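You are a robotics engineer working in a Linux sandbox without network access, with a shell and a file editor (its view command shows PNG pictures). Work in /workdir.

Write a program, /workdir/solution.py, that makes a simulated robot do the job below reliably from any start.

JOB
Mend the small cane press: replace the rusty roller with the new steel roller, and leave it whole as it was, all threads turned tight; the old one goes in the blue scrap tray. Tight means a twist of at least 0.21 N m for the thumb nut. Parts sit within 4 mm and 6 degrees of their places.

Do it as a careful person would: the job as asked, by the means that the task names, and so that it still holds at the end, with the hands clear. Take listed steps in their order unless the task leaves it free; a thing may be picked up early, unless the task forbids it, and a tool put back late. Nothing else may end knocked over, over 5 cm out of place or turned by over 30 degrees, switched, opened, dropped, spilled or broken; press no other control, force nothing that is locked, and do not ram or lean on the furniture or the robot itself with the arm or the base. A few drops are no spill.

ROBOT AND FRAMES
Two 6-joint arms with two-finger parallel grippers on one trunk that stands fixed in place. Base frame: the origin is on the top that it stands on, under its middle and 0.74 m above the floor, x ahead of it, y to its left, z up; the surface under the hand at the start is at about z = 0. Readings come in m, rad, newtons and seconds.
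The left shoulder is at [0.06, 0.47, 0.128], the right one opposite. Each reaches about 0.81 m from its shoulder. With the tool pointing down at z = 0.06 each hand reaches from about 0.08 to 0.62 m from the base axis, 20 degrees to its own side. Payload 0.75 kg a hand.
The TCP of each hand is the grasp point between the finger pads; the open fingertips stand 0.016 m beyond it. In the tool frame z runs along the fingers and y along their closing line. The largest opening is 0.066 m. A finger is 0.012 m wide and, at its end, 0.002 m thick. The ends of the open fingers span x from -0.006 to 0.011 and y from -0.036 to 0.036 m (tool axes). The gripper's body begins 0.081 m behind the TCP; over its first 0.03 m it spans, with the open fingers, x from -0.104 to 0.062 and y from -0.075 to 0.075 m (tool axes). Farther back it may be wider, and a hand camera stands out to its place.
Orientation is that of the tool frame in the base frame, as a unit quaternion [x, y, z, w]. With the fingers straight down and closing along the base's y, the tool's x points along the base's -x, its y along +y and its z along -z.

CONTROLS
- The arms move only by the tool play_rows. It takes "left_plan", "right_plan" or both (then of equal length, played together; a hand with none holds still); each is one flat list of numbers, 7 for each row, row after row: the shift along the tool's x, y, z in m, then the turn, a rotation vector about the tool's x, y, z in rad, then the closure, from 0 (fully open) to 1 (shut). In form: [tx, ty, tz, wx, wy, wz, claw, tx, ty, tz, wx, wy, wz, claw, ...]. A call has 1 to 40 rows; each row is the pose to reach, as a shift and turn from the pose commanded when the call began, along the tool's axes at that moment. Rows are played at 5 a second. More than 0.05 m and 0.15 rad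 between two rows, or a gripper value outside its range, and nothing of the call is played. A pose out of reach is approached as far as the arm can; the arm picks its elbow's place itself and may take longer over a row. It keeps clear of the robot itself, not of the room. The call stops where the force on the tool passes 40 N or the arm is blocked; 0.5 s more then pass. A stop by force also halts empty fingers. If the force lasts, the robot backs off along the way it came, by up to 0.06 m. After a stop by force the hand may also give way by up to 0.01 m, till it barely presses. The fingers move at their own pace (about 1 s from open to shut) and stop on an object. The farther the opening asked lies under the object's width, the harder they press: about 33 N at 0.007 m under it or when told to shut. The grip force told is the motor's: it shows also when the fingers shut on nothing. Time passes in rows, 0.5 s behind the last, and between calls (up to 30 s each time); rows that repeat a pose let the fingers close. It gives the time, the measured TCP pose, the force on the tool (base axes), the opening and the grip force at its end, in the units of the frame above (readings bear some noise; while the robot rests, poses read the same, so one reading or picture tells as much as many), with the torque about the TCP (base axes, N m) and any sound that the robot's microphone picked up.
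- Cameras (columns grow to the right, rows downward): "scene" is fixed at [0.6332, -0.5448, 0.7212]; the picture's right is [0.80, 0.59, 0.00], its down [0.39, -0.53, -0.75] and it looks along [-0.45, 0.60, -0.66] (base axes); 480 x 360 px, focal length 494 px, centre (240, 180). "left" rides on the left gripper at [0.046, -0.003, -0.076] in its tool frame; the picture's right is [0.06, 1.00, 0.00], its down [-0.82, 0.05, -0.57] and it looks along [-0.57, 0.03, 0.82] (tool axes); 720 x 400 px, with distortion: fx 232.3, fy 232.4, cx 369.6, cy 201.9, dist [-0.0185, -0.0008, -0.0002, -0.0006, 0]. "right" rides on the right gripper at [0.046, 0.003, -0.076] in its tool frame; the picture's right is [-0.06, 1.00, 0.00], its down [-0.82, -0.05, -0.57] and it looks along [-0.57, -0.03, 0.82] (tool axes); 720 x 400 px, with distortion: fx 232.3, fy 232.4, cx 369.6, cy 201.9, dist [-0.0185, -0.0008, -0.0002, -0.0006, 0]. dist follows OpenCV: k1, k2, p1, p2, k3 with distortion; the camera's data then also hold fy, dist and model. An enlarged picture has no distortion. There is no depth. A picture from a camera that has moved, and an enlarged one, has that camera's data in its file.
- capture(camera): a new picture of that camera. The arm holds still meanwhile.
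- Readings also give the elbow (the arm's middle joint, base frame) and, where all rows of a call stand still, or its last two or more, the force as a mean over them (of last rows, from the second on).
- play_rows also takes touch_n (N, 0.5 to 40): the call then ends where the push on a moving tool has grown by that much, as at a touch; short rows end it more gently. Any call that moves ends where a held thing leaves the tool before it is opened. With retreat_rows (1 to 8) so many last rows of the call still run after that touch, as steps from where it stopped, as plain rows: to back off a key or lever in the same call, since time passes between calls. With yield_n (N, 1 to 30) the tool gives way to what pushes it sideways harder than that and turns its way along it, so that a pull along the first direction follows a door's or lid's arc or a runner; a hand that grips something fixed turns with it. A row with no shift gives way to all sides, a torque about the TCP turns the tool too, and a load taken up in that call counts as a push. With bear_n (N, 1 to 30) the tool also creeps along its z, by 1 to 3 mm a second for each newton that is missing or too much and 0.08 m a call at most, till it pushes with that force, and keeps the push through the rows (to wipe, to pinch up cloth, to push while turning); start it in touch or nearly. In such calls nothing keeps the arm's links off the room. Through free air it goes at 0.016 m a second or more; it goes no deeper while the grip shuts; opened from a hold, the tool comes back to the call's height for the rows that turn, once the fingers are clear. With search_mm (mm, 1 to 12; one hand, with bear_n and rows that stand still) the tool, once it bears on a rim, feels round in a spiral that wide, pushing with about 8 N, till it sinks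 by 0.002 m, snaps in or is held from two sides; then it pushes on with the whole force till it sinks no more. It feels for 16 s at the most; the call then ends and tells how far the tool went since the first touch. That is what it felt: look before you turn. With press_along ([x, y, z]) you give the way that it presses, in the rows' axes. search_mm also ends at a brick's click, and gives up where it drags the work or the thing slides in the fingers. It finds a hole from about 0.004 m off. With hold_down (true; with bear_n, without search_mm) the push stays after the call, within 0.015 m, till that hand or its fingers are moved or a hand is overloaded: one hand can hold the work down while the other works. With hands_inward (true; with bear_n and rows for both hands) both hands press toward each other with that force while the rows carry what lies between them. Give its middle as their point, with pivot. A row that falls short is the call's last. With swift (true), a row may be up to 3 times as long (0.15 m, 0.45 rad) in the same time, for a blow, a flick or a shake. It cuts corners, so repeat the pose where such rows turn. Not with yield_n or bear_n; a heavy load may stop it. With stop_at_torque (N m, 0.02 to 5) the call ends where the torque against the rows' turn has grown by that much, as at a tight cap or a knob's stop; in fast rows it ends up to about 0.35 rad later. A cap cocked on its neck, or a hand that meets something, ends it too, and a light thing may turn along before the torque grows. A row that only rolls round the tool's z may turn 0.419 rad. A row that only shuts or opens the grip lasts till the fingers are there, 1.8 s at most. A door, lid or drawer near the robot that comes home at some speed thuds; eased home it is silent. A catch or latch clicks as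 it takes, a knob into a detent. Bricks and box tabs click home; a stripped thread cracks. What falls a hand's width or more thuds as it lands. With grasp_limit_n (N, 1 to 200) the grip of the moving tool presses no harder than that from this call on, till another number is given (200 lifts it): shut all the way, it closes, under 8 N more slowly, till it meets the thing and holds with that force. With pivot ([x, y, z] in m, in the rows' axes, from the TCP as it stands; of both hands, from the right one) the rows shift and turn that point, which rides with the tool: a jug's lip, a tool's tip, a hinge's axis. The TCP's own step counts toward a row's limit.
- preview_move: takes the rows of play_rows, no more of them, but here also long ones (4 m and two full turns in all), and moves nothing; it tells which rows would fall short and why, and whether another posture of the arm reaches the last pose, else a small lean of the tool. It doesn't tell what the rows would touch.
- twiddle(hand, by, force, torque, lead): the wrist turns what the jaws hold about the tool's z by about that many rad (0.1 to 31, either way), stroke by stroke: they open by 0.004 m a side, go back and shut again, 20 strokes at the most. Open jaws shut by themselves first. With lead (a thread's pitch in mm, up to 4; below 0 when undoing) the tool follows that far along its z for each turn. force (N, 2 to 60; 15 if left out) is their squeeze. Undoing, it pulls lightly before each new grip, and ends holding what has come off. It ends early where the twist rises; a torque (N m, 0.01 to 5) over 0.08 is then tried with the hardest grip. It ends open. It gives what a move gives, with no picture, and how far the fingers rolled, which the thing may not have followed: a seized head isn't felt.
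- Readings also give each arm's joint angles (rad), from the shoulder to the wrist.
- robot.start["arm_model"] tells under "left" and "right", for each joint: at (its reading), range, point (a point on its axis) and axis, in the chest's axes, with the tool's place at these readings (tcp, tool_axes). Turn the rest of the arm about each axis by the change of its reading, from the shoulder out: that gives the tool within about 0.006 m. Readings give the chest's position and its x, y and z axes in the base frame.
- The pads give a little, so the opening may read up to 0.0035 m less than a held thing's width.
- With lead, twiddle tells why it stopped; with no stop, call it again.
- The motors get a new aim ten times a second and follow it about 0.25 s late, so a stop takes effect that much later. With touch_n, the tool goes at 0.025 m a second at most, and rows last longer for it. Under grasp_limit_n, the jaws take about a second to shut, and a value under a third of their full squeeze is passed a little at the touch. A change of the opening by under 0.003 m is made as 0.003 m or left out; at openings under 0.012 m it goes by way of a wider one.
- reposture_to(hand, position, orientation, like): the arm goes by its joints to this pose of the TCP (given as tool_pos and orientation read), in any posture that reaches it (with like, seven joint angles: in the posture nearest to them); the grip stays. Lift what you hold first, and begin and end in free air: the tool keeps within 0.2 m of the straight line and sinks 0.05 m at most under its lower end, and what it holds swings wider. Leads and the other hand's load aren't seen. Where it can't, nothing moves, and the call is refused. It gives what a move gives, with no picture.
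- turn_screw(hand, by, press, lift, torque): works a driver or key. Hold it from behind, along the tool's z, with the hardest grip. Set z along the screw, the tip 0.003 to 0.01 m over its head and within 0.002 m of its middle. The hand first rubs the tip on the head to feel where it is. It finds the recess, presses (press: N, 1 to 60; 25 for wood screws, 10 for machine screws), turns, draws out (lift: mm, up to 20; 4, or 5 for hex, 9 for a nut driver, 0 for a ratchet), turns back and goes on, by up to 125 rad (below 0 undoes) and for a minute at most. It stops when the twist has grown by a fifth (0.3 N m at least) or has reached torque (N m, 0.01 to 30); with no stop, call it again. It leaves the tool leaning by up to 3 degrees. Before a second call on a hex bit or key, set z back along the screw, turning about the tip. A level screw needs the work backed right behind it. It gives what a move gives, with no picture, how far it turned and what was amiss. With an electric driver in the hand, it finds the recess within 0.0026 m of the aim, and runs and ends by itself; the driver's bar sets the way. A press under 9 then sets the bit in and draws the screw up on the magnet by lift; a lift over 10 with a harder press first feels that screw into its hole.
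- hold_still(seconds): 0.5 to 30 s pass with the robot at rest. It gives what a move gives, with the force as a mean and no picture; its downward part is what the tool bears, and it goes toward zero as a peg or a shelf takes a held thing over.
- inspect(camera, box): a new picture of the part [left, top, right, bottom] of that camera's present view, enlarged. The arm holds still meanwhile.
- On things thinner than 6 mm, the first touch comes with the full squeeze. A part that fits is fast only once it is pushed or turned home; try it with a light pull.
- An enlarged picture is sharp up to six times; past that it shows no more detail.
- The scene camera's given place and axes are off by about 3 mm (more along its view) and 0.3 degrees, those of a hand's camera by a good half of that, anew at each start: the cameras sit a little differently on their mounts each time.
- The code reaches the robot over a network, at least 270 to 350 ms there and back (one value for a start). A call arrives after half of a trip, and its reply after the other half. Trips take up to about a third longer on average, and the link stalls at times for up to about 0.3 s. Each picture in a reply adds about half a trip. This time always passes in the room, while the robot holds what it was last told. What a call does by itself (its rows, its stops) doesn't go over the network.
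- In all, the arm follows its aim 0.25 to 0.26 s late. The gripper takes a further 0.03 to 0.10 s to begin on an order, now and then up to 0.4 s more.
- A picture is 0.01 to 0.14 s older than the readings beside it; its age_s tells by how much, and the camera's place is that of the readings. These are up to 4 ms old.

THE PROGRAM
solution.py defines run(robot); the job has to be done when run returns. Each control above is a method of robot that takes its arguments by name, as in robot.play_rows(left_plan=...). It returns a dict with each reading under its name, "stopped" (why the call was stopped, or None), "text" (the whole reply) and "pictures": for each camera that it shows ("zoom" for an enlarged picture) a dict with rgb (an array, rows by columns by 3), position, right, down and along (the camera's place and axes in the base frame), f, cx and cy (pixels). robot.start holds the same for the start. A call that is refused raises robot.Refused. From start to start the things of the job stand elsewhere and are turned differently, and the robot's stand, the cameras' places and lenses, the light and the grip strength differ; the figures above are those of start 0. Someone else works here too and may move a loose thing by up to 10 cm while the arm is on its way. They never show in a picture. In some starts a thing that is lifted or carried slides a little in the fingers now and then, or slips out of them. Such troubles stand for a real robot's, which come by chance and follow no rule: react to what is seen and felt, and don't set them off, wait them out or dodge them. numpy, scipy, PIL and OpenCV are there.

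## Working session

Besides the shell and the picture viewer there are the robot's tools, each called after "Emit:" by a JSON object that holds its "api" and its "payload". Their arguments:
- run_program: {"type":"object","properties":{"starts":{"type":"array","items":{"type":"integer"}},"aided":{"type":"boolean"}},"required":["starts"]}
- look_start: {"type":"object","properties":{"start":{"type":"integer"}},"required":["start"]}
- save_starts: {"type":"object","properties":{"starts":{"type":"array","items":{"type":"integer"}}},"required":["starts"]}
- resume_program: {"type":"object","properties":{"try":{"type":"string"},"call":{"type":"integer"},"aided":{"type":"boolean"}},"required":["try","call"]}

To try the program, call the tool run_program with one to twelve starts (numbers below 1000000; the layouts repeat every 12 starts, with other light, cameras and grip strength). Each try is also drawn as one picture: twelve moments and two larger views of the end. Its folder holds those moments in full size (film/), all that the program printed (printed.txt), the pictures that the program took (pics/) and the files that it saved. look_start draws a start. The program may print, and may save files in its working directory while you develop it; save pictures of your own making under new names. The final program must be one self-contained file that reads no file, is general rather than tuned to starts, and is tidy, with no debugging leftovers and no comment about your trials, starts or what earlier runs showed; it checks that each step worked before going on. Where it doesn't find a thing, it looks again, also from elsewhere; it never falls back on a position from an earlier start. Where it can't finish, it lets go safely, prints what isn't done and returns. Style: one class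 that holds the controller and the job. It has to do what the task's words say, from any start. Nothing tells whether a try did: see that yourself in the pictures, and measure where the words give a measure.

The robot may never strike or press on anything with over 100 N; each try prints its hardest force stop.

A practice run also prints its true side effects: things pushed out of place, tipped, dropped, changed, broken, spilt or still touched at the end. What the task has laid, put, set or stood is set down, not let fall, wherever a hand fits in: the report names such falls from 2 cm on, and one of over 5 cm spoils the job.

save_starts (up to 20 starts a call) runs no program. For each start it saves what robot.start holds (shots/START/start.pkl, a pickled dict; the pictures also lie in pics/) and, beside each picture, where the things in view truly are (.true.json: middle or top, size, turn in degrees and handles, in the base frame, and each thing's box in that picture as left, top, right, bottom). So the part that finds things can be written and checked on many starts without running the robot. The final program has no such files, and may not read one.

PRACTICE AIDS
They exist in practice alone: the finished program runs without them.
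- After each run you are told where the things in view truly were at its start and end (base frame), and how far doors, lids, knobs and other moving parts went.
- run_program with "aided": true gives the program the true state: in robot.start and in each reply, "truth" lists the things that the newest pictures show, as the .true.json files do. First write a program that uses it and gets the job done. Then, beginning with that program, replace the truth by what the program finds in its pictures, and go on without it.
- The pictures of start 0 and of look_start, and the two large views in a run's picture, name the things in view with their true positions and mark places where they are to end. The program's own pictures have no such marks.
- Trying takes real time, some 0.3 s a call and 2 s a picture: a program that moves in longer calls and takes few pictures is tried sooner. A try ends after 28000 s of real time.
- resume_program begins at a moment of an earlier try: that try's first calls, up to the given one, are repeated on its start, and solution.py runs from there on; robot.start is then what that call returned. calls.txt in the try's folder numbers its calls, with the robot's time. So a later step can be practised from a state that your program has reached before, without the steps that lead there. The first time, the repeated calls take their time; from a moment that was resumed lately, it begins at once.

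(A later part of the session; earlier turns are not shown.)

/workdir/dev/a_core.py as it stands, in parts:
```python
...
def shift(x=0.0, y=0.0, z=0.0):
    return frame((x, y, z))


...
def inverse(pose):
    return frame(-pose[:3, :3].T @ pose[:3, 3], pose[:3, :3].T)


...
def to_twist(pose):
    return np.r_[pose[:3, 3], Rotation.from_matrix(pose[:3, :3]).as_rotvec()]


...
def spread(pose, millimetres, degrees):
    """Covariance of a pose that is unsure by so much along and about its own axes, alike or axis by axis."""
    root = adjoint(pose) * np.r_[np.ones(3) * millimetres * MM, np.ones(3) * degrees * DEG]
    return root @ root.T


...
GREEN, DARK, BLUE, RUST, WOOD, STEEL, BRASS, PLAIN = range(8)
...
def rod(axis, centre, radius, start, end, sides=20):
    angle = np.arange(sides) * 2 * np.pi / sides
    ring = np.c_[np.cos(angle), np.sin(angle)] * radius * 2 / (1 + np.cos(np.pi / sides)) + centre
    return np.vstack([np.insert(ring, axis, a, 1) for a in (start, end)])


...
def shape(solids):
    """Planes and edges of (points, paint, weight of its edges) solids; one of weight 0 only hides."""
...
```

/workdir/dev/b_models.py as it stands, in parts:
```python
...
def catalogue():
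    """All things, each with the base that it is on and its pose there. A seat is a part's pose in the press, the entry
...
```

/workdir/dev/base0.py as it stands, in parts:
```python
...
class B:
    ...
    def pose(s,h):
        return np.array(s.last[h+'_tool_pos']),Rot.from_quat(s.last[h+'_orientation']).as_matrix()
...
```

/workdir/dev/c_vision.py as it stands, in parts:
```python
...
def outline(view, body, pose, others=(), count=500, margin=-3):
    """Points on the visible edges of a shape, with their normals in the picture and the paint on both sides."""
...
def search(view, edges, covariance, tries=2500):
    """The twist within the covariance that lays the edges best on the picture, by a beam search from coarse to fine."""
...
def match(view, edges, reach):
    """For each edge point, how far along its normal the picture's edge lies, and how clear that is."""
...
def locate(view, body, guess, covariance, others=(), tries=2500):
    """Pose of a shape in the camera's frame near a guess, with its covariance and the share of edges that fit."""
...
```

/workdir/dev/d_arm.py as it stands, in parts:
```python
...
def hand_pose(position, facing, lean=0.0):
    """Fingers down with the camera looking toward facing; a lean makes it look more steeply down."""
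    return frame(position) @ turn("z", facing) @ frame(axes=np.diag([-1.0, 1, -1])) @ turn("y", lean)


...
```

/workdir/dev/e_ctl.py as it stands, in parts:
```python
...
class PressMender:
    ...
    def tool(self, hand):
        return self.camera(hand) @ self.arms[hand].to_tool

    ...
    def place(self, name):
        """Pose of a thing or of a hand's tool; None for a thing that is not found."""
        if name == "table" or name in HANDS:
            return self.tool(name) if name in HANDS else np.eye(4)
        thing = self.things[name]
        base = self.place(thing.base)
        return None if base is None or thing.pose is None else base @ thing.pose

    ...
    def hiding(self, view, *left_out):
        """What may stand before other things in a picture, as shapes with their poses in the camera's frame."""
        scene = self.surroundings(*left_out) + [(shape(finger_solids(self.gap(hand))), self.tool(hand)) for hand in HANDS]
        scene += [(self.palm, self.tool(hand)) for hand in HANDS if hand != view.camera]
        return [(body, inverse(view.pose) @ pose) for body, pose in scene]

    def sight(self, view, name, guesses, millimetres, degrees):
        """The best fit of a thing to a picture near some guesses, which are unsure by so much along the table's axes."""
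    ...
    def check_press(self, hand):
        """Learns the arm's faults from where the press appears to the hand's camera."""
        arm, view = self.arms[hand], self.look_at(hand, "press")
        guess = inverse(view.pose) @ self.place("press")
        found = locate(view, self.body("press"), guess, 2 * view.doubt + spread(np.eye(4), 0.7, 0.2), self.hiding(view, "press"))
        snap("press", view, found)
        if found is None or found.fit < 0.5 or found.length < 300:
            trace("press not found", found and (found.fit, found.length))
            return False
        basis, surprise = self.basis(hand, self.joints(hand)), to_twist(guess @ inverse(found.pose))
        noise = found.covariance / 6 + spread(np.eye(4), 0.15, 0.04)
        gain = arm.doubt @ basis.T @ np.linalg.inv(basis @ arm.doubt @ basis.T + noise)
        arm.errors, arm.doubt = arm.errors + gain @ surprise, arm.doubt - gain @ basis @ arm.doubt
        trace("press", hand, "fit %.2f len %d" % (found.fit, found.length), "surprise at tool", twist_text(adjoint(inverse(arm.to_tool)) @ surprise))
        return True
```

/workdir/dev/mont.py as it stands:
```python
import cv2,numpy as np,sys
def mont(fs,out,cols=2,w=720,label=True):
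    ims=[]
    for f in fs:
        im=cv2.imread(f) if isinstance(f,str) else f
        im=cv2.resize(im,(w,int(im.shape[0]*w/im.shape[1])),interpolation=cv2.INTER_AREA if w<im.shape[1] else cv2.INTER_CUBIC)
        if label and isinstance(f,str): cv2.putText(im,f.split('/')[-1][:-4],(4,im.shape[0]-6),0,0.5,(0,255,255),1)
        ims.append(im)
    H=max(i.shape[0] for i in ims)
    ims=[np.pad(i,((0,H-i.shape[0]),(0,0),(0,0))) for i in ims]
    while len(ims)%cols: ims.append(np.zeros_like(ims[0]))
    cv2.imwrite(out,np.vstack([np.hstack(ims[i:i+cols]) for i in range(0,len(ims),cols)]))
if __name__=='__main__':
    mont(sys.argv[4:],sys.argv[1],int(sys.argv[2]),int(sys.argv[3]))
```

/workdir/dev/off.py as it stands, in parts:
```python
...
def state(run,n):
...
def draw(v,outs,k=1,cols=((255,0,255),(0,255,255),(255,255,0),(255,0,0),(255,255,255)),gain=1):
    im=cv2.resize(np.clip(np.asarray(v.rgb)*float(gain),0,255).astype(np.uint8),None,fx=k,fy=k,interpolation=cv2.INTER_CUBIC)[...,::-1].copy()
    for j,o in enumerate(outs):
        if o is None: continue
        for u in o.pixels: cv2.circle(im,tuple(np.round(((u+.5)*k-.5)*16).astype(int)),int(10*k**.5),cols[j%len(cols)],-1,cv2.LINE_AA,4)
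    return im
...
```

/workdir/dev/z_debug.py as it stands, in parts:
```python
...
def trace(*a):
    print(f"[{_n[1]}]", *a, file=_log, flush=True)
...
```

View /tmp/m.png

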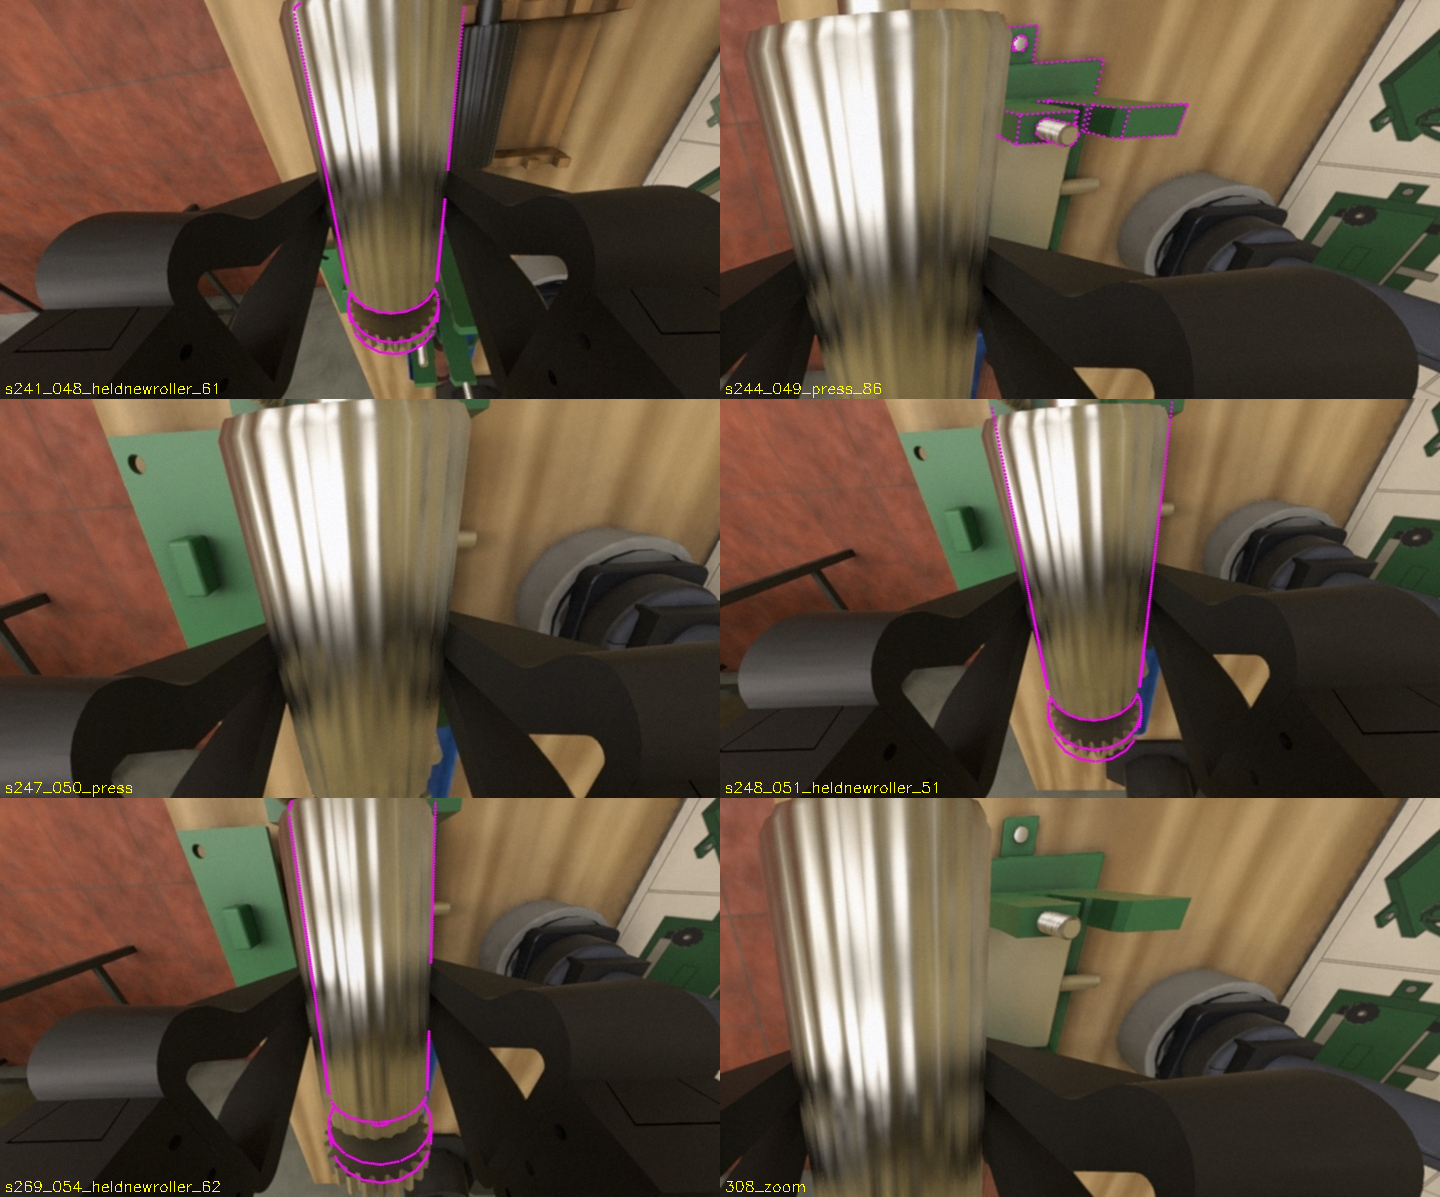

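```bash
cd /workdir; for i in 4 1 8 10 6; do echo "== $i"; awk '/checkpoint new roller on press/{f=1} f' runs/014_start$i/trace.txt | grep "held top\|above\|ended\|press \(right\|not\)" | head -9 | sed 's/change.*now/now/; s/surprise at tool//' | cut -c1-150; done;  awk '/checkpoint new roller on press/{f=1} f' runs/014_start4/trace.txt | grep -A9 above | head -10 | cut -c1-150
```

```text
== 4
[297] held top roller fit 0.79 len 705 now [ 3.2 -0.2 -2.4] [ 0.2 -0.6  0.1] at [ -22.2 -187.9  179.3] [([0.149, -0.231, 0.176], 86.0, 5)]
[300] press right fit 0.81 len 871  [ 0.1  0.2 -0.1] [ 0.1 -0.1  0. ]
[303] press not found None
[304] held top roller fit 0.62 len 707 now [ 4.4 -0.1 -3.2] [ 0.1 -0.2 -0.7] at [  2.2   0.  170.2] [([0.172, -0.042, 0.167], 90.0, 5)]
[310] above [([0.17, -0.042, 0.162], 89.0, 5)] [  0.4   0.  165.2]
[322] ended 24.840729137884612 [([0.17, -0.046, 0.141], 90.0, 23)] [  0.6  -1.3 140.8]
[325] press right fit 0.86 len 906  [-0.   0.   0.2] [ 0.1 -0.   0. ]
[328] press not found None
[329] held top roller not found 0.416065404147701
== 1
[356] held top roller fit 0.79 len 671 now [ 0.7 -0.3 -0.7] [0.2 0.4 0.2] at [ -14.4 -242.4  178. ] [([0.158, -0.288, 0.176], 62.0, 11)]
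[359] press right fit 0.78 len 989  [-0.   0.3  0. ] [0.1 0.  0. ]
[362] press not found None
[363] held top roller fit 0.80 len 673 now [ 0.3 -0.4 -0.7] [ 0.4  0.8 -0.2] at [  3.4   0.7 174.1] [([0.173, -0.045, 0.172], 90.0, 11)]
[369] above [([0.17, -0.046, 0.167], 90.0, 11)] [  0.5   0.3 168.7]
[384] ended 27.326675801246203 [([0.17, -0.046, 0.144], 90.0, 22)] [  0.3   2.2 143.2]
[387] press right fit 0.78 len 1036  [-0.1  0.3  0.3] [ 0.1 -0.   0. ]
[390] press not found None
[391] held top roller fit 0.46 len 730 now [ 2.  -0.3 -6.4] [ 0.6 -9.2 -0.4] at [  0.7   0.5 184.3] [([0.17, -0.046, 0.181], 90.0, 21)]
== 8
[338] held top roller fit 0.80 len 686 now [ 1.6 -0.3 -1.1] [0.  0.6 0.1] at [  31.  -240.5  179. ] [([0.199, -0.285, 0.177], 88.0, 65)]
[341] press right fit 0.88 len 922  [-0.  -0.   0.1] [ 0.1 -0.1  0. ]
[344] press not found None
[345] held top roller fit 0.85 len 687 now [ 1.8 -0.3 -1. ] [ 0.1  0.5 -0. ] at [  3.2   0.4 173.3] [([0.173, -0.044, 0.171], 90.0, 66)]
[351] above [([0.17, -0.046, 0.166], 90.0, 65)] [  0.6  -1.1 167.3]
[361] ended 0.9319429947163976 [([0.17, -0.045, 0.116], 90.0, 66)] [  0.2  -0.4 116.9]
[365] press right fit 0.62 len 2013  [-0.1 -0.1  0.1] [ 0.1  0.  -0.1]
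[379] press right fit 0.82 len 654  [-0.1  0.3  0. ] [-0.  -0.1 -0. ]
[382] press not found None
== 10
[368] held top roller fit 0.78 len 670 now [1.1 0.2 0.8] [-0.3  1.3 -0.3] at [  -9.6 -200.8  177.8] [([0.16, -0.247, 0.175], 88.0, 0)]
[371] press right fit 0.76 len 976  [0.1 0.3 0. ] [ 0. -0.  0.]
[374] press not found None
[375] held top roller fit 0.64 len 680 now [2.6 0.2 0.4] [-0.4  0.1  0.2] at [ -0.   -0.7 171.8] [([0.17, -0.045, 0.17], 90.0, 0)]
[381] above [([0.169, -0.045, 0.164], 90.0, 1)] [ -0.5  -0.7 164.7]
[392] ended 1.1763189986895295 [([0.17, -0.045, 0.116], 90.0, 0)] [  0.3  -0.5 117.1]
[396] press right fit 0.76 len 2004  [-0.1  0.1 -0.2] [ 0. -0. -0.]
[411] press right fit 0.83 len 685  [-0.1  0.1  0. ] [-0. -0.  0.]
[414] press not found None
== 6
[378] held top roller fit 0.76 len 682 now [ 0.6 -0.1 -1.4] [-0.   0.4 -0.3] at [  23.2 -188.9  178.1] [([0.242, -0.183, 0.175], 100.0, 81)]
[381] press right fit 0.63 len 1135  [-0.1  0.3  0.4] [ 0.1  0.  -0. ]
[384] press not found (np.float64(0.918918918918919), np.float64(296.0))
[385] held top roller fit 0.71 len 674 now [ 0.1 -0.1 -1.6] [-0.   1.4  0.5] at [  4.5   2.1 178.3] [([0.224, 0.007, 0.177], 90.0, 82)]
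[391] above [([0.221, 0.005, 0.171], 91.0, 82)] [  1.2   0.4 172.8]
[414] ended 12.87590366834547 [([0.22, 0.005, 0.127], 90.0, 82)] [  0.5   0.3 128.8]
[417] press right fit 0.72 len 1127  [ 0.1  0.1 -0.1] [0.1 0.  0.1]
[420] press not found None
[421] held top roller fit 0.77 len 682 now [ 0.4 -0.2 -1.6] [-0.1  1.  -0.2] at [  0.1   0.9 170.9] [([0.22, 0.006, 0.169], 90.0, 82)]
[310] above [([0.17, -0.042, 0.162], 89.0, 5)] [  0.4   0.  165.2]
[311] play right 2 to [ -0.1  12.4 153.8] miss [ 1.2 -0.5 -1.9] [-0.   0.6  0.1] q [ -1.   3. -10.  -2.  18.   1.] F [2.7, 11.2, 0.7] gap 41.0
[312] play right 2 to [ -0.1  12.4 148.7] miss [ 2.  -0.9 -0.1] [0.2 0.4 0.1] q [-1. -1.  2. -4.  6.  2.] F [4.1, 12.7, -1.0] gap 40.5
[313] play right 2 to [ -0.1  12.4 141.8] miss [ 2.3 -1.1 -1.9] [0.2 0.3 0.4] q [-2. -5.  2. -4.  8.  5.] F [0.8, -0.8, 1.8] gap 40.3
[314] play right 2 to [ -0.1  12.4 136.7] miss [ 2.  -0.8 -3.2] [0.2 0.3 0.5] q [-0. -5. -4. -6. 13. 10.] F [1.3, -2.5, 5.8] gap 40.3
[315] play right 2 to [ -0.1  12.4 132.9] miss [ 2.1 -0.8 -6.9] [0.2 0.3 0.5] q [ -0.  -7. -12.  -6.  25.  10.] F [2.3, 0.8, 13.1] gap 40.3
[316] play right 13 to [ -0.1  12.4 136.8] miss [ 2.  -0.8 -2.8] [0.1 0.5 0.5] q [-1. -2. -7. -4. 17.  7.] F [2.7, 7.0, -2.2] gap 40.3
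[317] play right 2 to [ -0.1  12.4 132.6] miss [ 1.9 -0.8 -6.8] [0.2 0.2 0.5] q [ -1.  -8. -10.  -5.  21.   8.] F [2.3, -0.4, 13.9] gap 40.3
[317] circled 0.0015 0.02765622973534458
[318] play right 13 to [ -0.1  12.4 136.4] miss [ 1.7 -0.9 -2.2] [0.2 0.3 0.5] q [-0. -3. -3. -6. 11.  9.] F [4.8, 12.8, 1.1] gap 40.2
```

```bash
cd /workdir; grep -B14 -m1 SETBACK runs/014_start0/trace.txt | cut -c1-330; grep -B6 -A12 "left hand was stopped" runs/014_start0/trace.txt | cut -c1-180 | head -12
```

```text
[169] play right 4 to [121.8   1.7 235. ] miss [-0.   0.1  1.4] [ 3.9 -6.6  0. ] q [ 0. -1.  6.  0. -4.  0.] F [3.2, 5.2, -1.5] gap 63.6
[170] play right 5 to [ -0.1 -32.  235. ] miss [-0.9  1.5 -2.3] [ 0.6 -0.5  0.2] q [ 7. -8.  4. -7. -9.  9.] F [4.0, 10.0, 1.4] gap 63.6
[171] press right fit 0.79 len 2122 surprise at tool [0.3 0.  0.4] [ 0.  -0.2 -0. ]
[172] play right 2 to [  0.   8. 200.] miss [ 2.2 -0.7  0.7] [ 0.4  0.1 -0.2] q [ -0. -11.  21.  -7. -11.  -4.] F [-3.9, -16.1, -4.3] gap 63.6
[173] play right 2 to [  0.   8. 165.] miss [-2.  -1.6 -5.8] [ 0.5 -0.3 -0.2] q [  1.   5. -27.  -6.  15.  -3.] F [4.7, 13.8, 4.7] gap 63.6
[174] press right fit 0.63 len 1932 surprise at tool [-0.3 -0.2  0.4] [ 0.  -0.1 -0. ]
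[175] play right 2 to [  0.   8. 158.] miss [ 0.3 -1.1  5. ] [ 0.2  0.4 -0.2] q [-0.  5.  9. -5. -8. -4.] F [5.5, 15.7, 3.4] gap 63.6
[176] play right 7 to [  0.   8. 115.] miss [ 0.7 -0.9  2.1] [ 0.3  0.6 -0.1] q [ 1.  7. -4. -8.  7. -1.] F [0.8, 1.8, 5.0] gap 63.6
[178] play right 5 to [  0.    7.3 140.7] miss [0.8 0.4 8.8] [-0.4  0.8  0.1] q [-0. 11. 12.  1. -7.  2.] F [-2.1, -5.9, -11.8] gap 40.2
[179] play right 11 to [  0.    7.3 235. ] miss [-0.  -0.6  7.6] [-0.1  1.1 -0.2] q [ 1.  9. 11. -5. -2. -4.] F [-6.2, -21.9, -15.3] gap 40.2
[180] held top roller fit 0.79 len 688 change [ 3.2  0.1 -0.5] [ 0.1  0.2 -0. ] now [ 2.6  0.1 -4.8] [ 0.2 -0.5 -0. ] at [  0.8  -2.8 233.5] [([0.22, 0.003, 0.232], 90.0, 1)]
[180] checkpoint top roller held t=364 cpu 31
[181]    * play_rows t=366 ['stops so far: 1, the hardest at 45 N', 'stopped in row 3 (right hand): the force on the tool passed its limit at 45 N (the readings are from after the stop); the commanded pose is now the measured one'] stopped in row 3 (right hand): the force on the tool passed its limit at 45 N (the readings are fr
[181] play right 10 to [ -48.6 -276.8  235. ] miss [-252.5   59.3   47.1] [ -0.2   6.4 -20.4] q [  187.   960. -1014.    -9.   165.  -171.] F [-4.2, -14.4, -11.6] gap 40.2
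[181] SETBACK the right hand was stopped: stopped in row 3 (right hand): the force on the tool passed its limit at 45 N (the readings are from after the stop); the commanded pose is now the measured one [([0.218, -0.025, 0.193], 87.0, 6)]
[258] held rusty roller fit 0.89 len 764 change [ 3.6 -0.1 -1.7] [-0.3 -2.3  0. ] now [19.1 -0.1  1.3] [-0.1 -2.1  0. ] at [ -1.5   2.7 202.7] [([0.219, 0.003, 0.201], 90.0, 2)]
[258] checkpoint rusty roller held t=509 cpu 38
[259]    * play_rows t=512 ['stops so far: 1, the hardest at 45 N'] 
[259] play left 3 to [ -1.5  -8.4 235. ] miss [-2. -0. 10.] [0.4 0.9 0.3] q [ 1. 12. 14.  2. -9. -3.] F [-6.8, 23.5, -15.6] gap 42.1
[260]    * play_rows t=513 ['stops so far: 2, the hardest at 45 N', 'stopped in row 4 (left hand): the force on the tool passed its limit at 40 N (the readings are from after the s
[260] play left 10 to [ 72.1 270.4 235. ] miss [-244.3  -59.2   43. ] [2.1 5.3 0.1] q [ 490.  679. -784.   -2.  204.  488.] F [-6.4, 17.0, -11.5] gap 41.7
[260] SETBACK the left hand was stopped: stopped in row 4 (left hand): the force on the tool passed its limit at 40 N (the readings are from after the stop); the commanded pose is 
[260] checkpoint setback t=513 cpu 39
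[261]    * play_rows t=515 ['stops so far: 2, the hardest at 45 N'] 
[261] play left 3 to [ 10.9  26.5 235. ] miss [-3.4 -0.   6.6] [ 0.4  1.1 -0. ] q [  3.  27. -22.   0.  14.   3.] F [-7.9, 20.5, -15.2] gap 41.7
[262]    * play_rows t=518 ['stops so far: 2, the hardest at 45 N'] 
[262] play left 9 to [ 72.1 270.4 235. ] miss [ 1.2 -0.9  0.6] [ 0.6 -1.3 -0.1] q [-16.  -9.  11.  23.  -9. -14.] F [8.4, -9.0, 0.0] gap 41.7
```

```bash
cd /workdir/dev; cat > t21.py <<'E'
from off import *
ims=[]
for run,n,name,tr,px in (('014_start4',304,'top roller',(0.172,-0.042,0.167),(0.17,-0.05)),('014_start3',248,'new roller',(0.172,-0.043,0.179),(0.17,-0.05))):
    m,v=state(run,n)
    P=m.place('press'); T=P@shift(tr[0]-px[0],tr[1]-px[1]-0.004,tr[2])
    print('true in tool', to_twist(inverse(m.tool('right'))@T@hand_pose((0,.008,-.001),np.pi/2))[:3]*1e3, 'believed',to_twist(m.things[name].pose@hand_pose((0,.008,-.001),np.pi/2))[:3]*1e3)
    o=outline(v,m.things[name].shape,inverse(v.pose)@T,m.hiding(v,name),margin=5)
    ims.append(draw(v,[o],2,gain=1.6 if 'top' in name else 1)[:,420:1020])
cv2.imwrite('/tmp/m.png',np.hstack(ims))
E
python3 t21.py
```

```text
true in tool [ 0.37 -0.08 -0.2 ] believed [ 3.24 -0.21 -2.39]
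true in tool [-4.82  0.22 -2.31] believed [-2.94  1.4   1.87]
```

View /tmp/m.png

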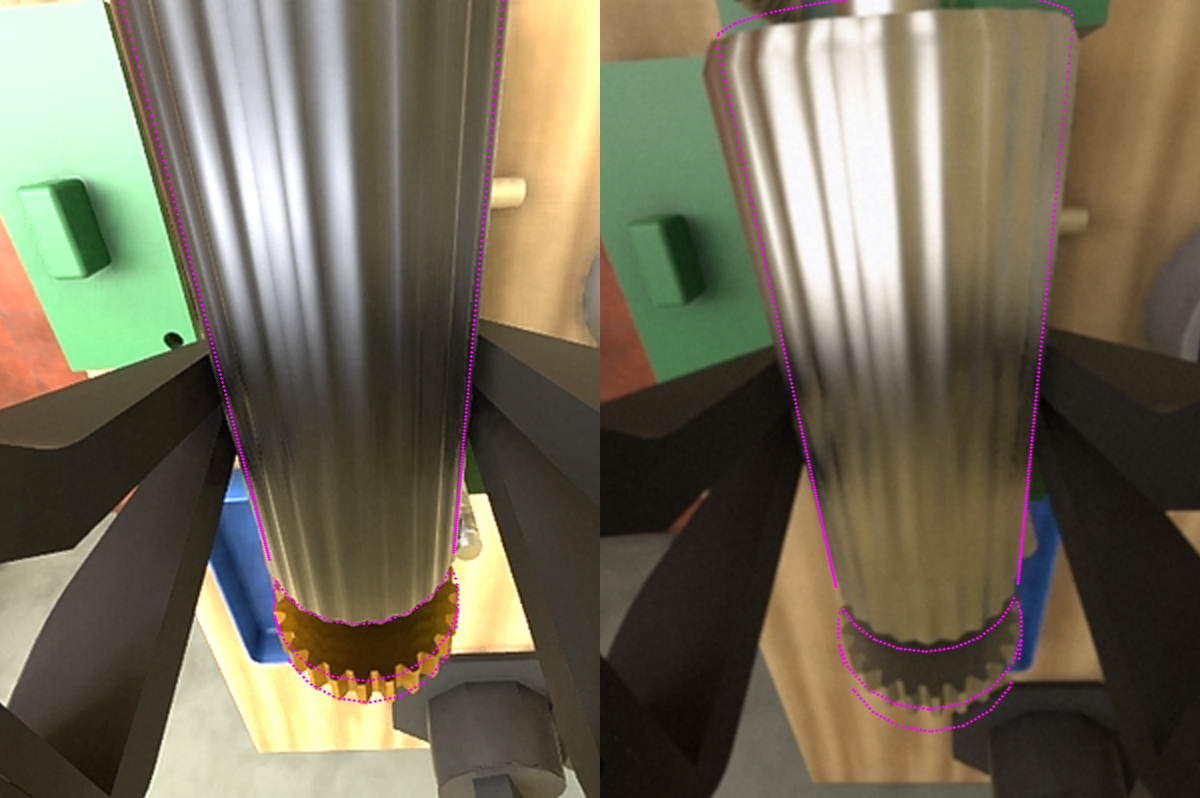

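```bash
cd /workdir; cat > dev/t22.py <<'E'
import re,sys,glob
for f in sorted(glob.glob(f'/workdir/runs/{sys.argv[1]}_start*/trace.txt')):
    out=[]; prev=None; seen={}
    for l in open(f):
        m=re.match(r'\[(\d+)\] held (.*?) fit .*?change \[(.*?)\] \[(.*?)\] now \[(.*?)\] \[(.*?)\]',l)
        if m and 'roller' not in m[2]:
            c=[float(x) for x in (m[5]+' '+m[6]).split()]
            if abs(c[0])>2.5 or abs(c[2])>3.5 or abs(c[4])>3 or abs(c[3])>3: out.append(f'[{m[1]}] {m[2]} now {c[:5]}')
        if 'held' in l and 'not found' in l and 'roller' not in l: out.append(l.strip()[:50])
        m=re.match(r'\[(\d+)\] play (\w+) .*to \[(.*?)\].* gap ([\d.]+)',l)
        if m:
            g=float(m[4])
            if prev and 37<g<45 and 37<prev<45 and abs(g-prev)>0.75: out.append(f'[{m[1]}] gap {prev}->{g} at {m[3]}')
            prev=g
    print(f.split('/')[3],*out[:7],sep='\n   ')
E
python3 dev/t22.py 014
```

```text
014_start0
014_start1
   [144] bridge now [0.4, 0.0, -3.9, 0.0, -0.1]
   [148] bridge now [0.4, 0.0, -4.1, 0.0, -0.1]
014_start10
014_start11
   [116] front nut now [-1.1, -0.0, 3.7, 0.0, 2.3]
   [121] front nut now [-1.1, -0.1, 3.8, 0.2, 2.3]
   [143] bridge now [0.7, -0.0, -4.1, -0.1, -0.3]
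   [147] bridge now [0.3, -0.1, -4.3, -0.2, -0.2]
   [169] gap 41.7->40.5 at   83.7 -328.3  235. 
014_start2
   [182] gap 41.8->41.0 at -136.4 -225.2   34.7
014_start3
   [65] back nut now [-0.1, -0.0, 0.6, -0.1, 3.1]
014_start4
014_start5
014_start6
014_start7
   [53] back nut now [-0.3, -0.2, -0.5, -1.1, 4.4]
   [59] back nut now [-0.3, -0.2, -0.5, -0.7, 4.5]
   [151] bridge now [-0.7, -0.1, 4.0, -0.2, 0.4]
   [155] bridge now [-1.1, -0.1, 8.7, -0.4, 1.5]
   [178] gap 41.8->40.3 at  -0.2   7.6 235. 
014_start8
014_start9
```

```bash
cd /workdir; for i in 1 3 10; do grep "sight right rest\|sight scene rest" runs/014_start$i/trace.txt | sed 's/sight //; s/paint.*len/len/' | cut -c1-140 | head -11; done; R=runs/014_start3; python3 dev/mont.py /tmp/m.png 2 720 $(ls $R/s1[5-9]*rest*.jpg | head -2) $R/s233*.jpg $R/s235*.jpg
```

```text
[7] scene rest fit 0.65 len 420 at [ 156.36 -294.58    1.17] yaw -27.7 off  [([0.155, -0.295, 0.021], 62.0, 0)]
[8] scene rest fit 0.63 len 1824 at [ 154.56 -297.43   -1.88] yaw -28.2 off [-0.3 -3.4 -1.9] [ 0.1 -0.1 -0.4] [([0.155, -0.295, 0.021], 62.0
[173] right rest fit 0.79 len 1149 at [ 155.97 -295.11    1.55] yaw -28.1 off [0.1 2.7 1.5] [-0.2 -0.1  0. ] [([0.155, -0.295, 0.021], 62.0,
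[176] right rest fit 0.43 len 774 at [ 157.33 -290.49    1.39] yaw -27.6 off [-1.   4.7 -0.2] [ 0.2 -0.1  0.5] [([0.155, -0.295, 0.021], 62.
[194] right rest fit 0.71 len 2338 at [ 156.07 -293.41   -0.74] yaw -28.1 off [ 0.2 -3.2 -2.1] [ 0.2  0.1 -0.5] [([0.156, -0.294, 0.021], 62
[237] right rest fit 0.63 len 2758 at [ 156.25 -293.99    0.65] yaw -28.2 off [ 0.4 -0.4  1.4] [-0.2  0.2 -0.1] [([0.156, -0.294, 0.021], 62
[239] right rest fit 0.70 len 1572 at [ 154.86 -293.66   -0.85] yaw -28.1 off [-1.4 -0.4 -1.5] [0.  0.2 0. ] [([0.156, -0.294, 0.021], 62.0,
[349] right rest fit 0.68 len 2667 at [ 156.05 -294.18    1.33] yaw -28.1 off [1.3 0.1 2.2] [-0.2  0.  -0. ] [([0.156, -0.294, 0.021], 62.0,
[351] right rest fit 0.69 len 1441 at [ 156.55 -293.66    0.69] yaw -28.2 off [ 0.2  0.7 -0.6] [ 0.1  0.4 -0.1] [([0.156, -0.294, 0.021], 62
[7] scene rest fit 0.64 len 442 at [ 135.43 -266.71    0.62] yaw -4.1 off  [([0.127, -0.276, 0.021], 87.0, 0)]
[8] scene rest fit 0.71 len 1780 at [ 132.57 -268.77   -1.3 ] yaw -3.4 off [-2.7 -2.3 -1.3] [0.1 0.1 0.7] [([0.127, -0.276, 0.021], 87.0, 0)
[176] right rest fit 0.74 len 1106 at [ 132.94 -269.87    1.61] yaw -3.3 off [ 0.4 -1.1  1.6] [-0.2 -0.1  0. ] [([0.127, -0.276, 0.021], 87.
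[179] right rest fit 0.78 len 758 at [ 131.69 -268.95    1.36] yaw -3.4 off [-1.3  0.8 -0.3] [-0.  -0.4 -0.1] [([0.127, -0.276, 0.021], 87.0
[194] right rest fit 0.63 len 2488 at [ 132.1  -268.6     0.07] yaw -3.5 off [ 0.4  0.4 -1.3] [ 0.1  0.1 -0.1] [([0.128, -0.275, 0.021], 86.
[233] right rest fit 0.64 len 2835 at [ 132.23 -269.24    0.9 ] yaw -3.4 off [ 0.2 -0.6  0.8] [-0.2 -0.3  0.1] [([0.128, -0.275, 0.021], 86.
[235] right rest fit 0.64 len 1695 at [ 132.09 -268.38    1.49] yaw -3.7 off [-0.2  0.9  0.6] [-0.  -0.3 -0.3] [([0.128, -0.275, 0.021], 86.
[7] scene rest fit 0.61 len 444 at [ 157.55 -256.91   -1.45] yaw -1.3 off  [([0.16, -0.251, 0.021], 89.0, 0)]
[8] scene rest fit 0.71 len 1587 at [ 157.49 -256.18   -0.53] yaw -1.4 off [-0.1  0.7 -0.5] [ 0.1  0.  -0.1] [([0.16, -0.251, 0.021], 89.0, 
[182] right rest fit 0.75 len 1157 at [ 159.3  -255.64    1.23] yaw -1.3 off [1.8 0.6 1.2] [-0.  -0.1  0.1] [([0.16, -0.251, 0.021], 89.0, 0
[185] right rest fit 0.68 len 689 at [ 158.16 -255.43    2.06] yaw -1.2 off [-1.1  0.2  0.8] [ 0.  -0.4  0. ] [([0.16, -0.251, 0.021], 89.0,
[198] right rest fit 0.67 len 2833 at [ 158.24 -255.2     0.38] yaw -1.3 off [ 0.1  0.2 -1.7] [ 0.1 -0.4 -0.1] [([0.16, -0.251, 0.021], 89.0
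[239] right rest fit 0.64 len 2816 at [ 158.64 -255.59    1.23] yaw -1.3 off [ 0.4 -0.4  0.9] [-0.2 -0.5  0. ] [([0.16, -0.251, 0.021], 89.0
[241] right rest fit 0.68 len 1752 at [ 158.99 -255.99    1.73] yaw -1.3 off [ 0.4 -0.4  0.5] [-0.2 -0.5  0.1] [([0.16, -0.251, 0.021], 89.0
[359] right rest fit 0.80 len 2667 at [ 158.15 -255.76    1.15] yaw -1.4 off [-0.8  0.2 -0.6] [-0.1 -0.6 -0.1] [([0.16, -0.252, 0.021], 89.0
[361] right rest fit 0.65 len 1638 at [ 158.06 -255.06    1.11] yaw -1.3 off [-0.1  0.7 -0. ] [ 0.  -0.4  0.1] [([0.16, -0.252, 0.021], 89.0
```

View /tmp/m.png

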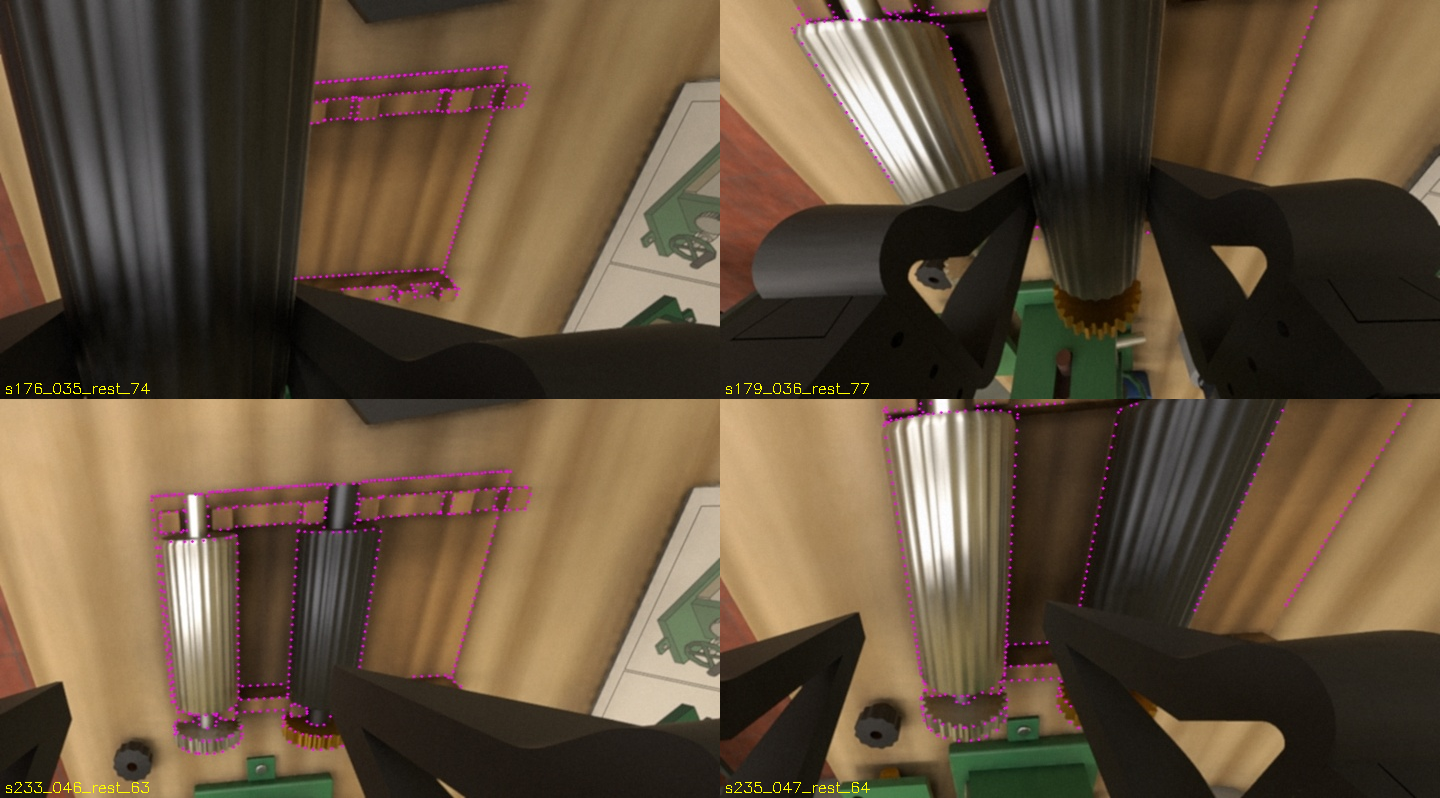

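```bash
cd /workdir; grep "^\[23[5-9]\]\|^\[24[01]\]" runs/014_start3/trace.txt | cut -c1-200; cd dev; cat > t23.py <<'E'
from off import *
ims=[]
for run,n,box_ in (('014_start3',235,(150,0,310,89)),('014_start3',233,(140,85,300,174)),('014_start3',233,(270,70,430,159)),('014_start3',235,(160,265,320,354))):
    m,v=state(run,n)
    f=m.sight(v,'rest',[m.place('rest')],(3,3,1.5),(.3,.3,2))
    k=4; im=draw(v,[f.edges],k,gain=1.3); x0,y0,x1,y1=box_
    ims.append(im[y0*k:y1*k,x0*k:x1*k])
cv2.imwrite('/tmp/m.png',np.vstack([np.hstack(ims[:2]),np.hstack(ims[2:])]))
E
python3 t23.py
```

```text
[235] sight right rest fit 0.64 paint 0.83 len 1695 at [ 132.09 -268.38    1.49] yaw -3.7 off [-0.2  0.9  0.6] [-0.  -0.3 -0.3] [([0.128, -0.275, 0.021], 86.0, 0)]
[236] play right 1 to [  36.2 -220.5   79.5] miss [-0.2  0.4  0.1] [-0.1  0.2 -0.1] q [ 3.  3. -2. -1.  3.  2.] F [-0.4, 1.0, 4.0] gap 63.0
[237] play right 8 to [  36.2 -220.5   36.5] miss [ 0.8  0.3 -0.4] [-0.1  0.3  0. ] q [ 1. -0. -2. -2.  7.  3.] F [-1.0, 1.8, 5.4] gap 63.0
[239] play right 6 to [  36.  -221.6   65.4] miss [2.1 1.3 3.7] [-0.1  0.1 -0.1] q [ -1.   2.  13.   1. -13.  -3.] F [0.8, 0.9, -13.8] gap 40.9
[240] play right 12 to [  36.  -221.6  175.4] miss [0.  1.6 0.3] [-0.1  0.3  0.2] q [ 6.  1.  1. -1.  4.  9.] F [2.5, 2.1, -11.8] gap 40.9
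[241] held new roller fit 0.62 len 646 change [-1.9  1.4  3. ] [-0.2 -2.2  0.6] now [-2.9  1.4  1.9] [-0.4 -2.3  0.6] at [  32.7 -226.5  174.1] [([0.204, -0.274, 0.176], 86.0, 0)]
[241] checkpoint new roller held t=489 cpu 36
sight right rest fit 0.69 paint 0.84 len 1669 at [ 132.27 -268.9     1.77] yaw -3.5 off [0.  0.3 0.9] [-0.2 -0.4 -0.1] [([0.128, -0.275, 0.021], 86.0, 0)]
sight right rest fit 0.65 paint 0.83 len 2835 at [ 132.24 -269.25    0.9 ] yaw -3.4 off [ 0.2 -0.6  0.8] [-0.2 -0.3  0.1] [([0.128, -0.275, 0.021], 86.0, 0)]
sight right rest fit 0.65 paint 0.83 len 2835 at [ 132.24 -269.25    0.9 ] yaw -3.4 off [ 0.2 -0.6  0.8] [-0.2 -0.3  0.1] [([0.128, -0.275, 0.021], 86.0, 0)]
sight right rest fit 0.69 paint 0.84 len 1669 at [ 132.27 -268.9     1.77] yaw -3.5 off [0.  0.3 0.9] [-0.2 -0.4 -0.1] [([0.128, -0.275, 0.021], 86.0, 0)]
```

View /tmp/m.png

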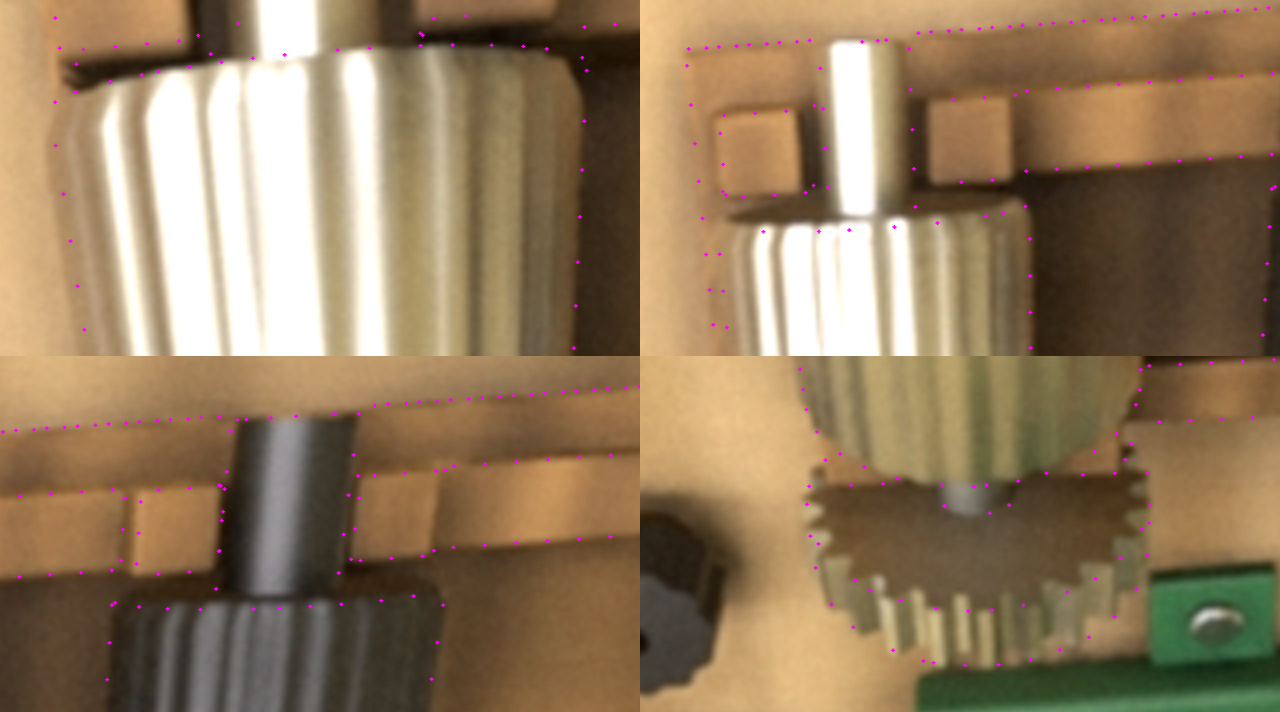

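```bash
cd /workdir/dev; cat > t24.py <<'E'
from off import *
import re
cases=[]
for i in range(12):
    run=f'014_start{i}'; txt=open(f'/workdir/runs/{run}/trace.txt').read()
    px=re.search(r"held bridge.*\n",txt)
    press={0:(.22,0),1:(.17,-.05),2:(.17,0),3:(.17,-.05),4:(.17,-.05),5:(.17,-.05),6:(.22,0),7:(.17,0),8:(.17,-.05),9:(.22,-.05),10:(.17,-.05),11:(.22,0)}[i]
    got=set()
    for n,name,tr in re.findall(r"\[(\d+)\] held (\w+ roller) fit.*\[\(\[(.*?)\]",txt):
        tr=np.array(eval(tr))
        if abs(tr[1]-press[1])<0.02 and name not in got:
            got.add(name); cases.append((run,int(n),name,tr,press))
data=[]
for run,n,name,tr,px in cases:
    m,v=state(run,n); h=v.camera
    T=m.place('press')@shift(tr[0]-px[0],tr[1]-px[1]-0.004,tr[2])
    data.append((run,name,v,m.arms[h].to_tool,m.hiding(v,name),(inverse(m.tool(h))@T)[:3,3],m.gap(h),h))
def fit(R,cue,ch=2,spread_=((3,.3,3),(.3,2,.4))):
    res={}
    for run,name,v,to_tool,hid,true,gap,h in data:
        t=C[name]; paint=t.paint if cue or t.paint!=STEEL else PLAIN
        S=shape([(np.vstack([rod(1,(0,0),R,-50+ch,50-ch,24),rod(1,(0,0),R-ch,-50,50,24)]),paint,1),(rod(1,(0,0),8 if 'top' in name else 6,-70.2,68.3,16),paint,1),(rod(1,(0,0),24.2,68.3,78.3),PLAIN,.3)])
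        pose=inverse(hand_pose((0,.008,-.001),np.pi/2)) if h=='right' else inverse(hand_pose((0,-.008,-.001),-np.pi/2))
        f=locate(v,S,to_tool@pose,spread(to_tool,*spread_),hid)
        p=inverse(to_tool)@f.pose
        res.setdefault(name,[]).append(np.r_[(p[:3,3]-true)*1e3,np.degrees(to_twist(p@inverse(pose))[4]),f.fit*10,true[[0,2]]*1e3,gap*1e3])
    return {k:np.array(x) for k,x in res.items()}
C=catalogue()
for R,cue in ((22,1),(22.5,1),(22.5,0),(22.8,0)):
    r=fit(R,cue); print('R',R,'cue',cue)
    for k,x in r.items(): print('  ',k,len(x),'mean',x.mean(0)[:5],'sd',x.std(0)[:5])
    if R==22.5 and not cue: print(r['new roller'].round(1)); print(r['top roller'].round(1))
E
python3 t24.py
```

```text
R 22 cue 1
   top roller 12 mean [-0.04 -0.12 -0.83 -0.49  8.11] sd [0.61 0.37 0.32 0.92 0.4 ]
   rusty roller 12 mean [ 1.53  0.08 -1.69 -1.48  7.94] sd [0.58 0.33 0.59 1.83 0.49]
   new roller 12 mean [ 0.65  0.25 -1.53 -0.83  7.23] sd [1.47 0.57 1.47 1.51 1.06]
R 22.5 cue 1
   top roller 12 mean [-1.53 -0.19  0.74 -0.67  8.01] sd [0.77 0.37 0.39 0.81 0.36]
   rusty roller 12 mean [ 0.14  0.15 -0.15 -1.57  8.18] sd [0.52 0.34 0.58 1.96 0.43]
   new roller 12 mean [-0.26 -0.03 -0.85 -0.19  7.74] sd [0.58 0.39 0.44 0.8  0.73]
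R 22.5 cue 0
   top roller 12 mean [-1.53 -0.19  0.74 -0.67  8.01] sd [0.77 0.37 0.39 0.81 0.36]
   rusty roller 12 mean [ 0.14  0.15 -0.15 -1.57  8.18] sd [0.52 0.34 0.58 1.96 0.43]
   new roller 12 mean [-0.2  -0.05 -0.98 -0.06  7.85] sd [0.52 0.36 0.25 0.6  0.66]
[[-0.  -0.5 -1.4  0.7  5.8  7.5 -1.2 41. ]
 [-0.5  0.2 -1.1 -0.3  8.3  7.9 -0.3 41.2]
 [ 0.5  0.6 -0.7 -0.5  7.5  7.3 -1.7 41. ]
 [-0.1 -0.2 -1.2  1.6  8.1  3.2 -3.  40.3]
 [-0.7  0.2 -0.7 -0.3  8.1  8.7 -2.8 40.3]
 [-0.4 -0.1 -0.8 -0.2  8.2  9.3 -1.6 40.9]
 [-0.6  0.2 -1.2 -0.1  8.5  9.5 -4.9 40.1]
 [ 0.8 -0.  -0.9 -0.5  7.6  7.   0.1 41.4]
 [-0.8 -0.4 -1.2  0.1  8.1  8.7  2.7 42.1]
 [-0.5  0.3 -0.6 -0.1  8.   7.5  0.8 41.8]
 [-0.6 -0.5 -1.1 -0.6  7.8  7.3  0.9 41.6]
 [ 0.5 -0.5 -0.9 -0.3  8.1  8.6 -4.1 40.1]]
[[-1.5 -0.9 -0.  -0.6  8.   8.7 -4.2 40.2]
 [-1.1  0.1  0.3 -0.4  8.   8.2 -2.  40.7]
 [-0.7 -0.5  0.7 -0.6  8.3  7.5  0.2 41.8]
 [-2.6 -0.9  1.3 -0.   7.9  7.9 -1.7 40.9]
 [-1.  -0.1  0.8 -0.7  8.4  9.9 -1.4 41.3]
 [-1.7 -0.1  1.  -1.2  7.8  9.6 -1.3 41.5]
 [-3.2  0.2  0.8 -2.4  8.2  9.3  0.3 41.5]
 [-0.2 -0.5  0.2  0.6  7.3  5.7 -3.8 40.3]
 [-1.9  0.1  0.6 -1.3  8.1  8.8 -1.4 41. ]
 [-1.5  0.3  1.2  0.6  8.3  8.5 -0.2 41.8]
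 [-1.6  0.1  1.  -0.6  7.3  7.9 -1.8 41. ]
 [-1.2 -0.2  1.  -1.4  8.3  7.9 -0.5 41.7]]
R 22.8 cue 0
   top roller 12 mean [-2.5  -0.23  1.71 -0.74  7.65] sd [0.72 0.37 0.39 0.81 0.58]
   rusty roller 12 mean [-0.97  0.19  0.87 -1.56  7.81] sd [0.62 0.34 0.61 1.95 0.63]
   new roller 12 mean [-0.98 -0.09 -0.03 -0.1   7.49] sd [0.56 0.36 0.25 0.58 0.7 ]
```

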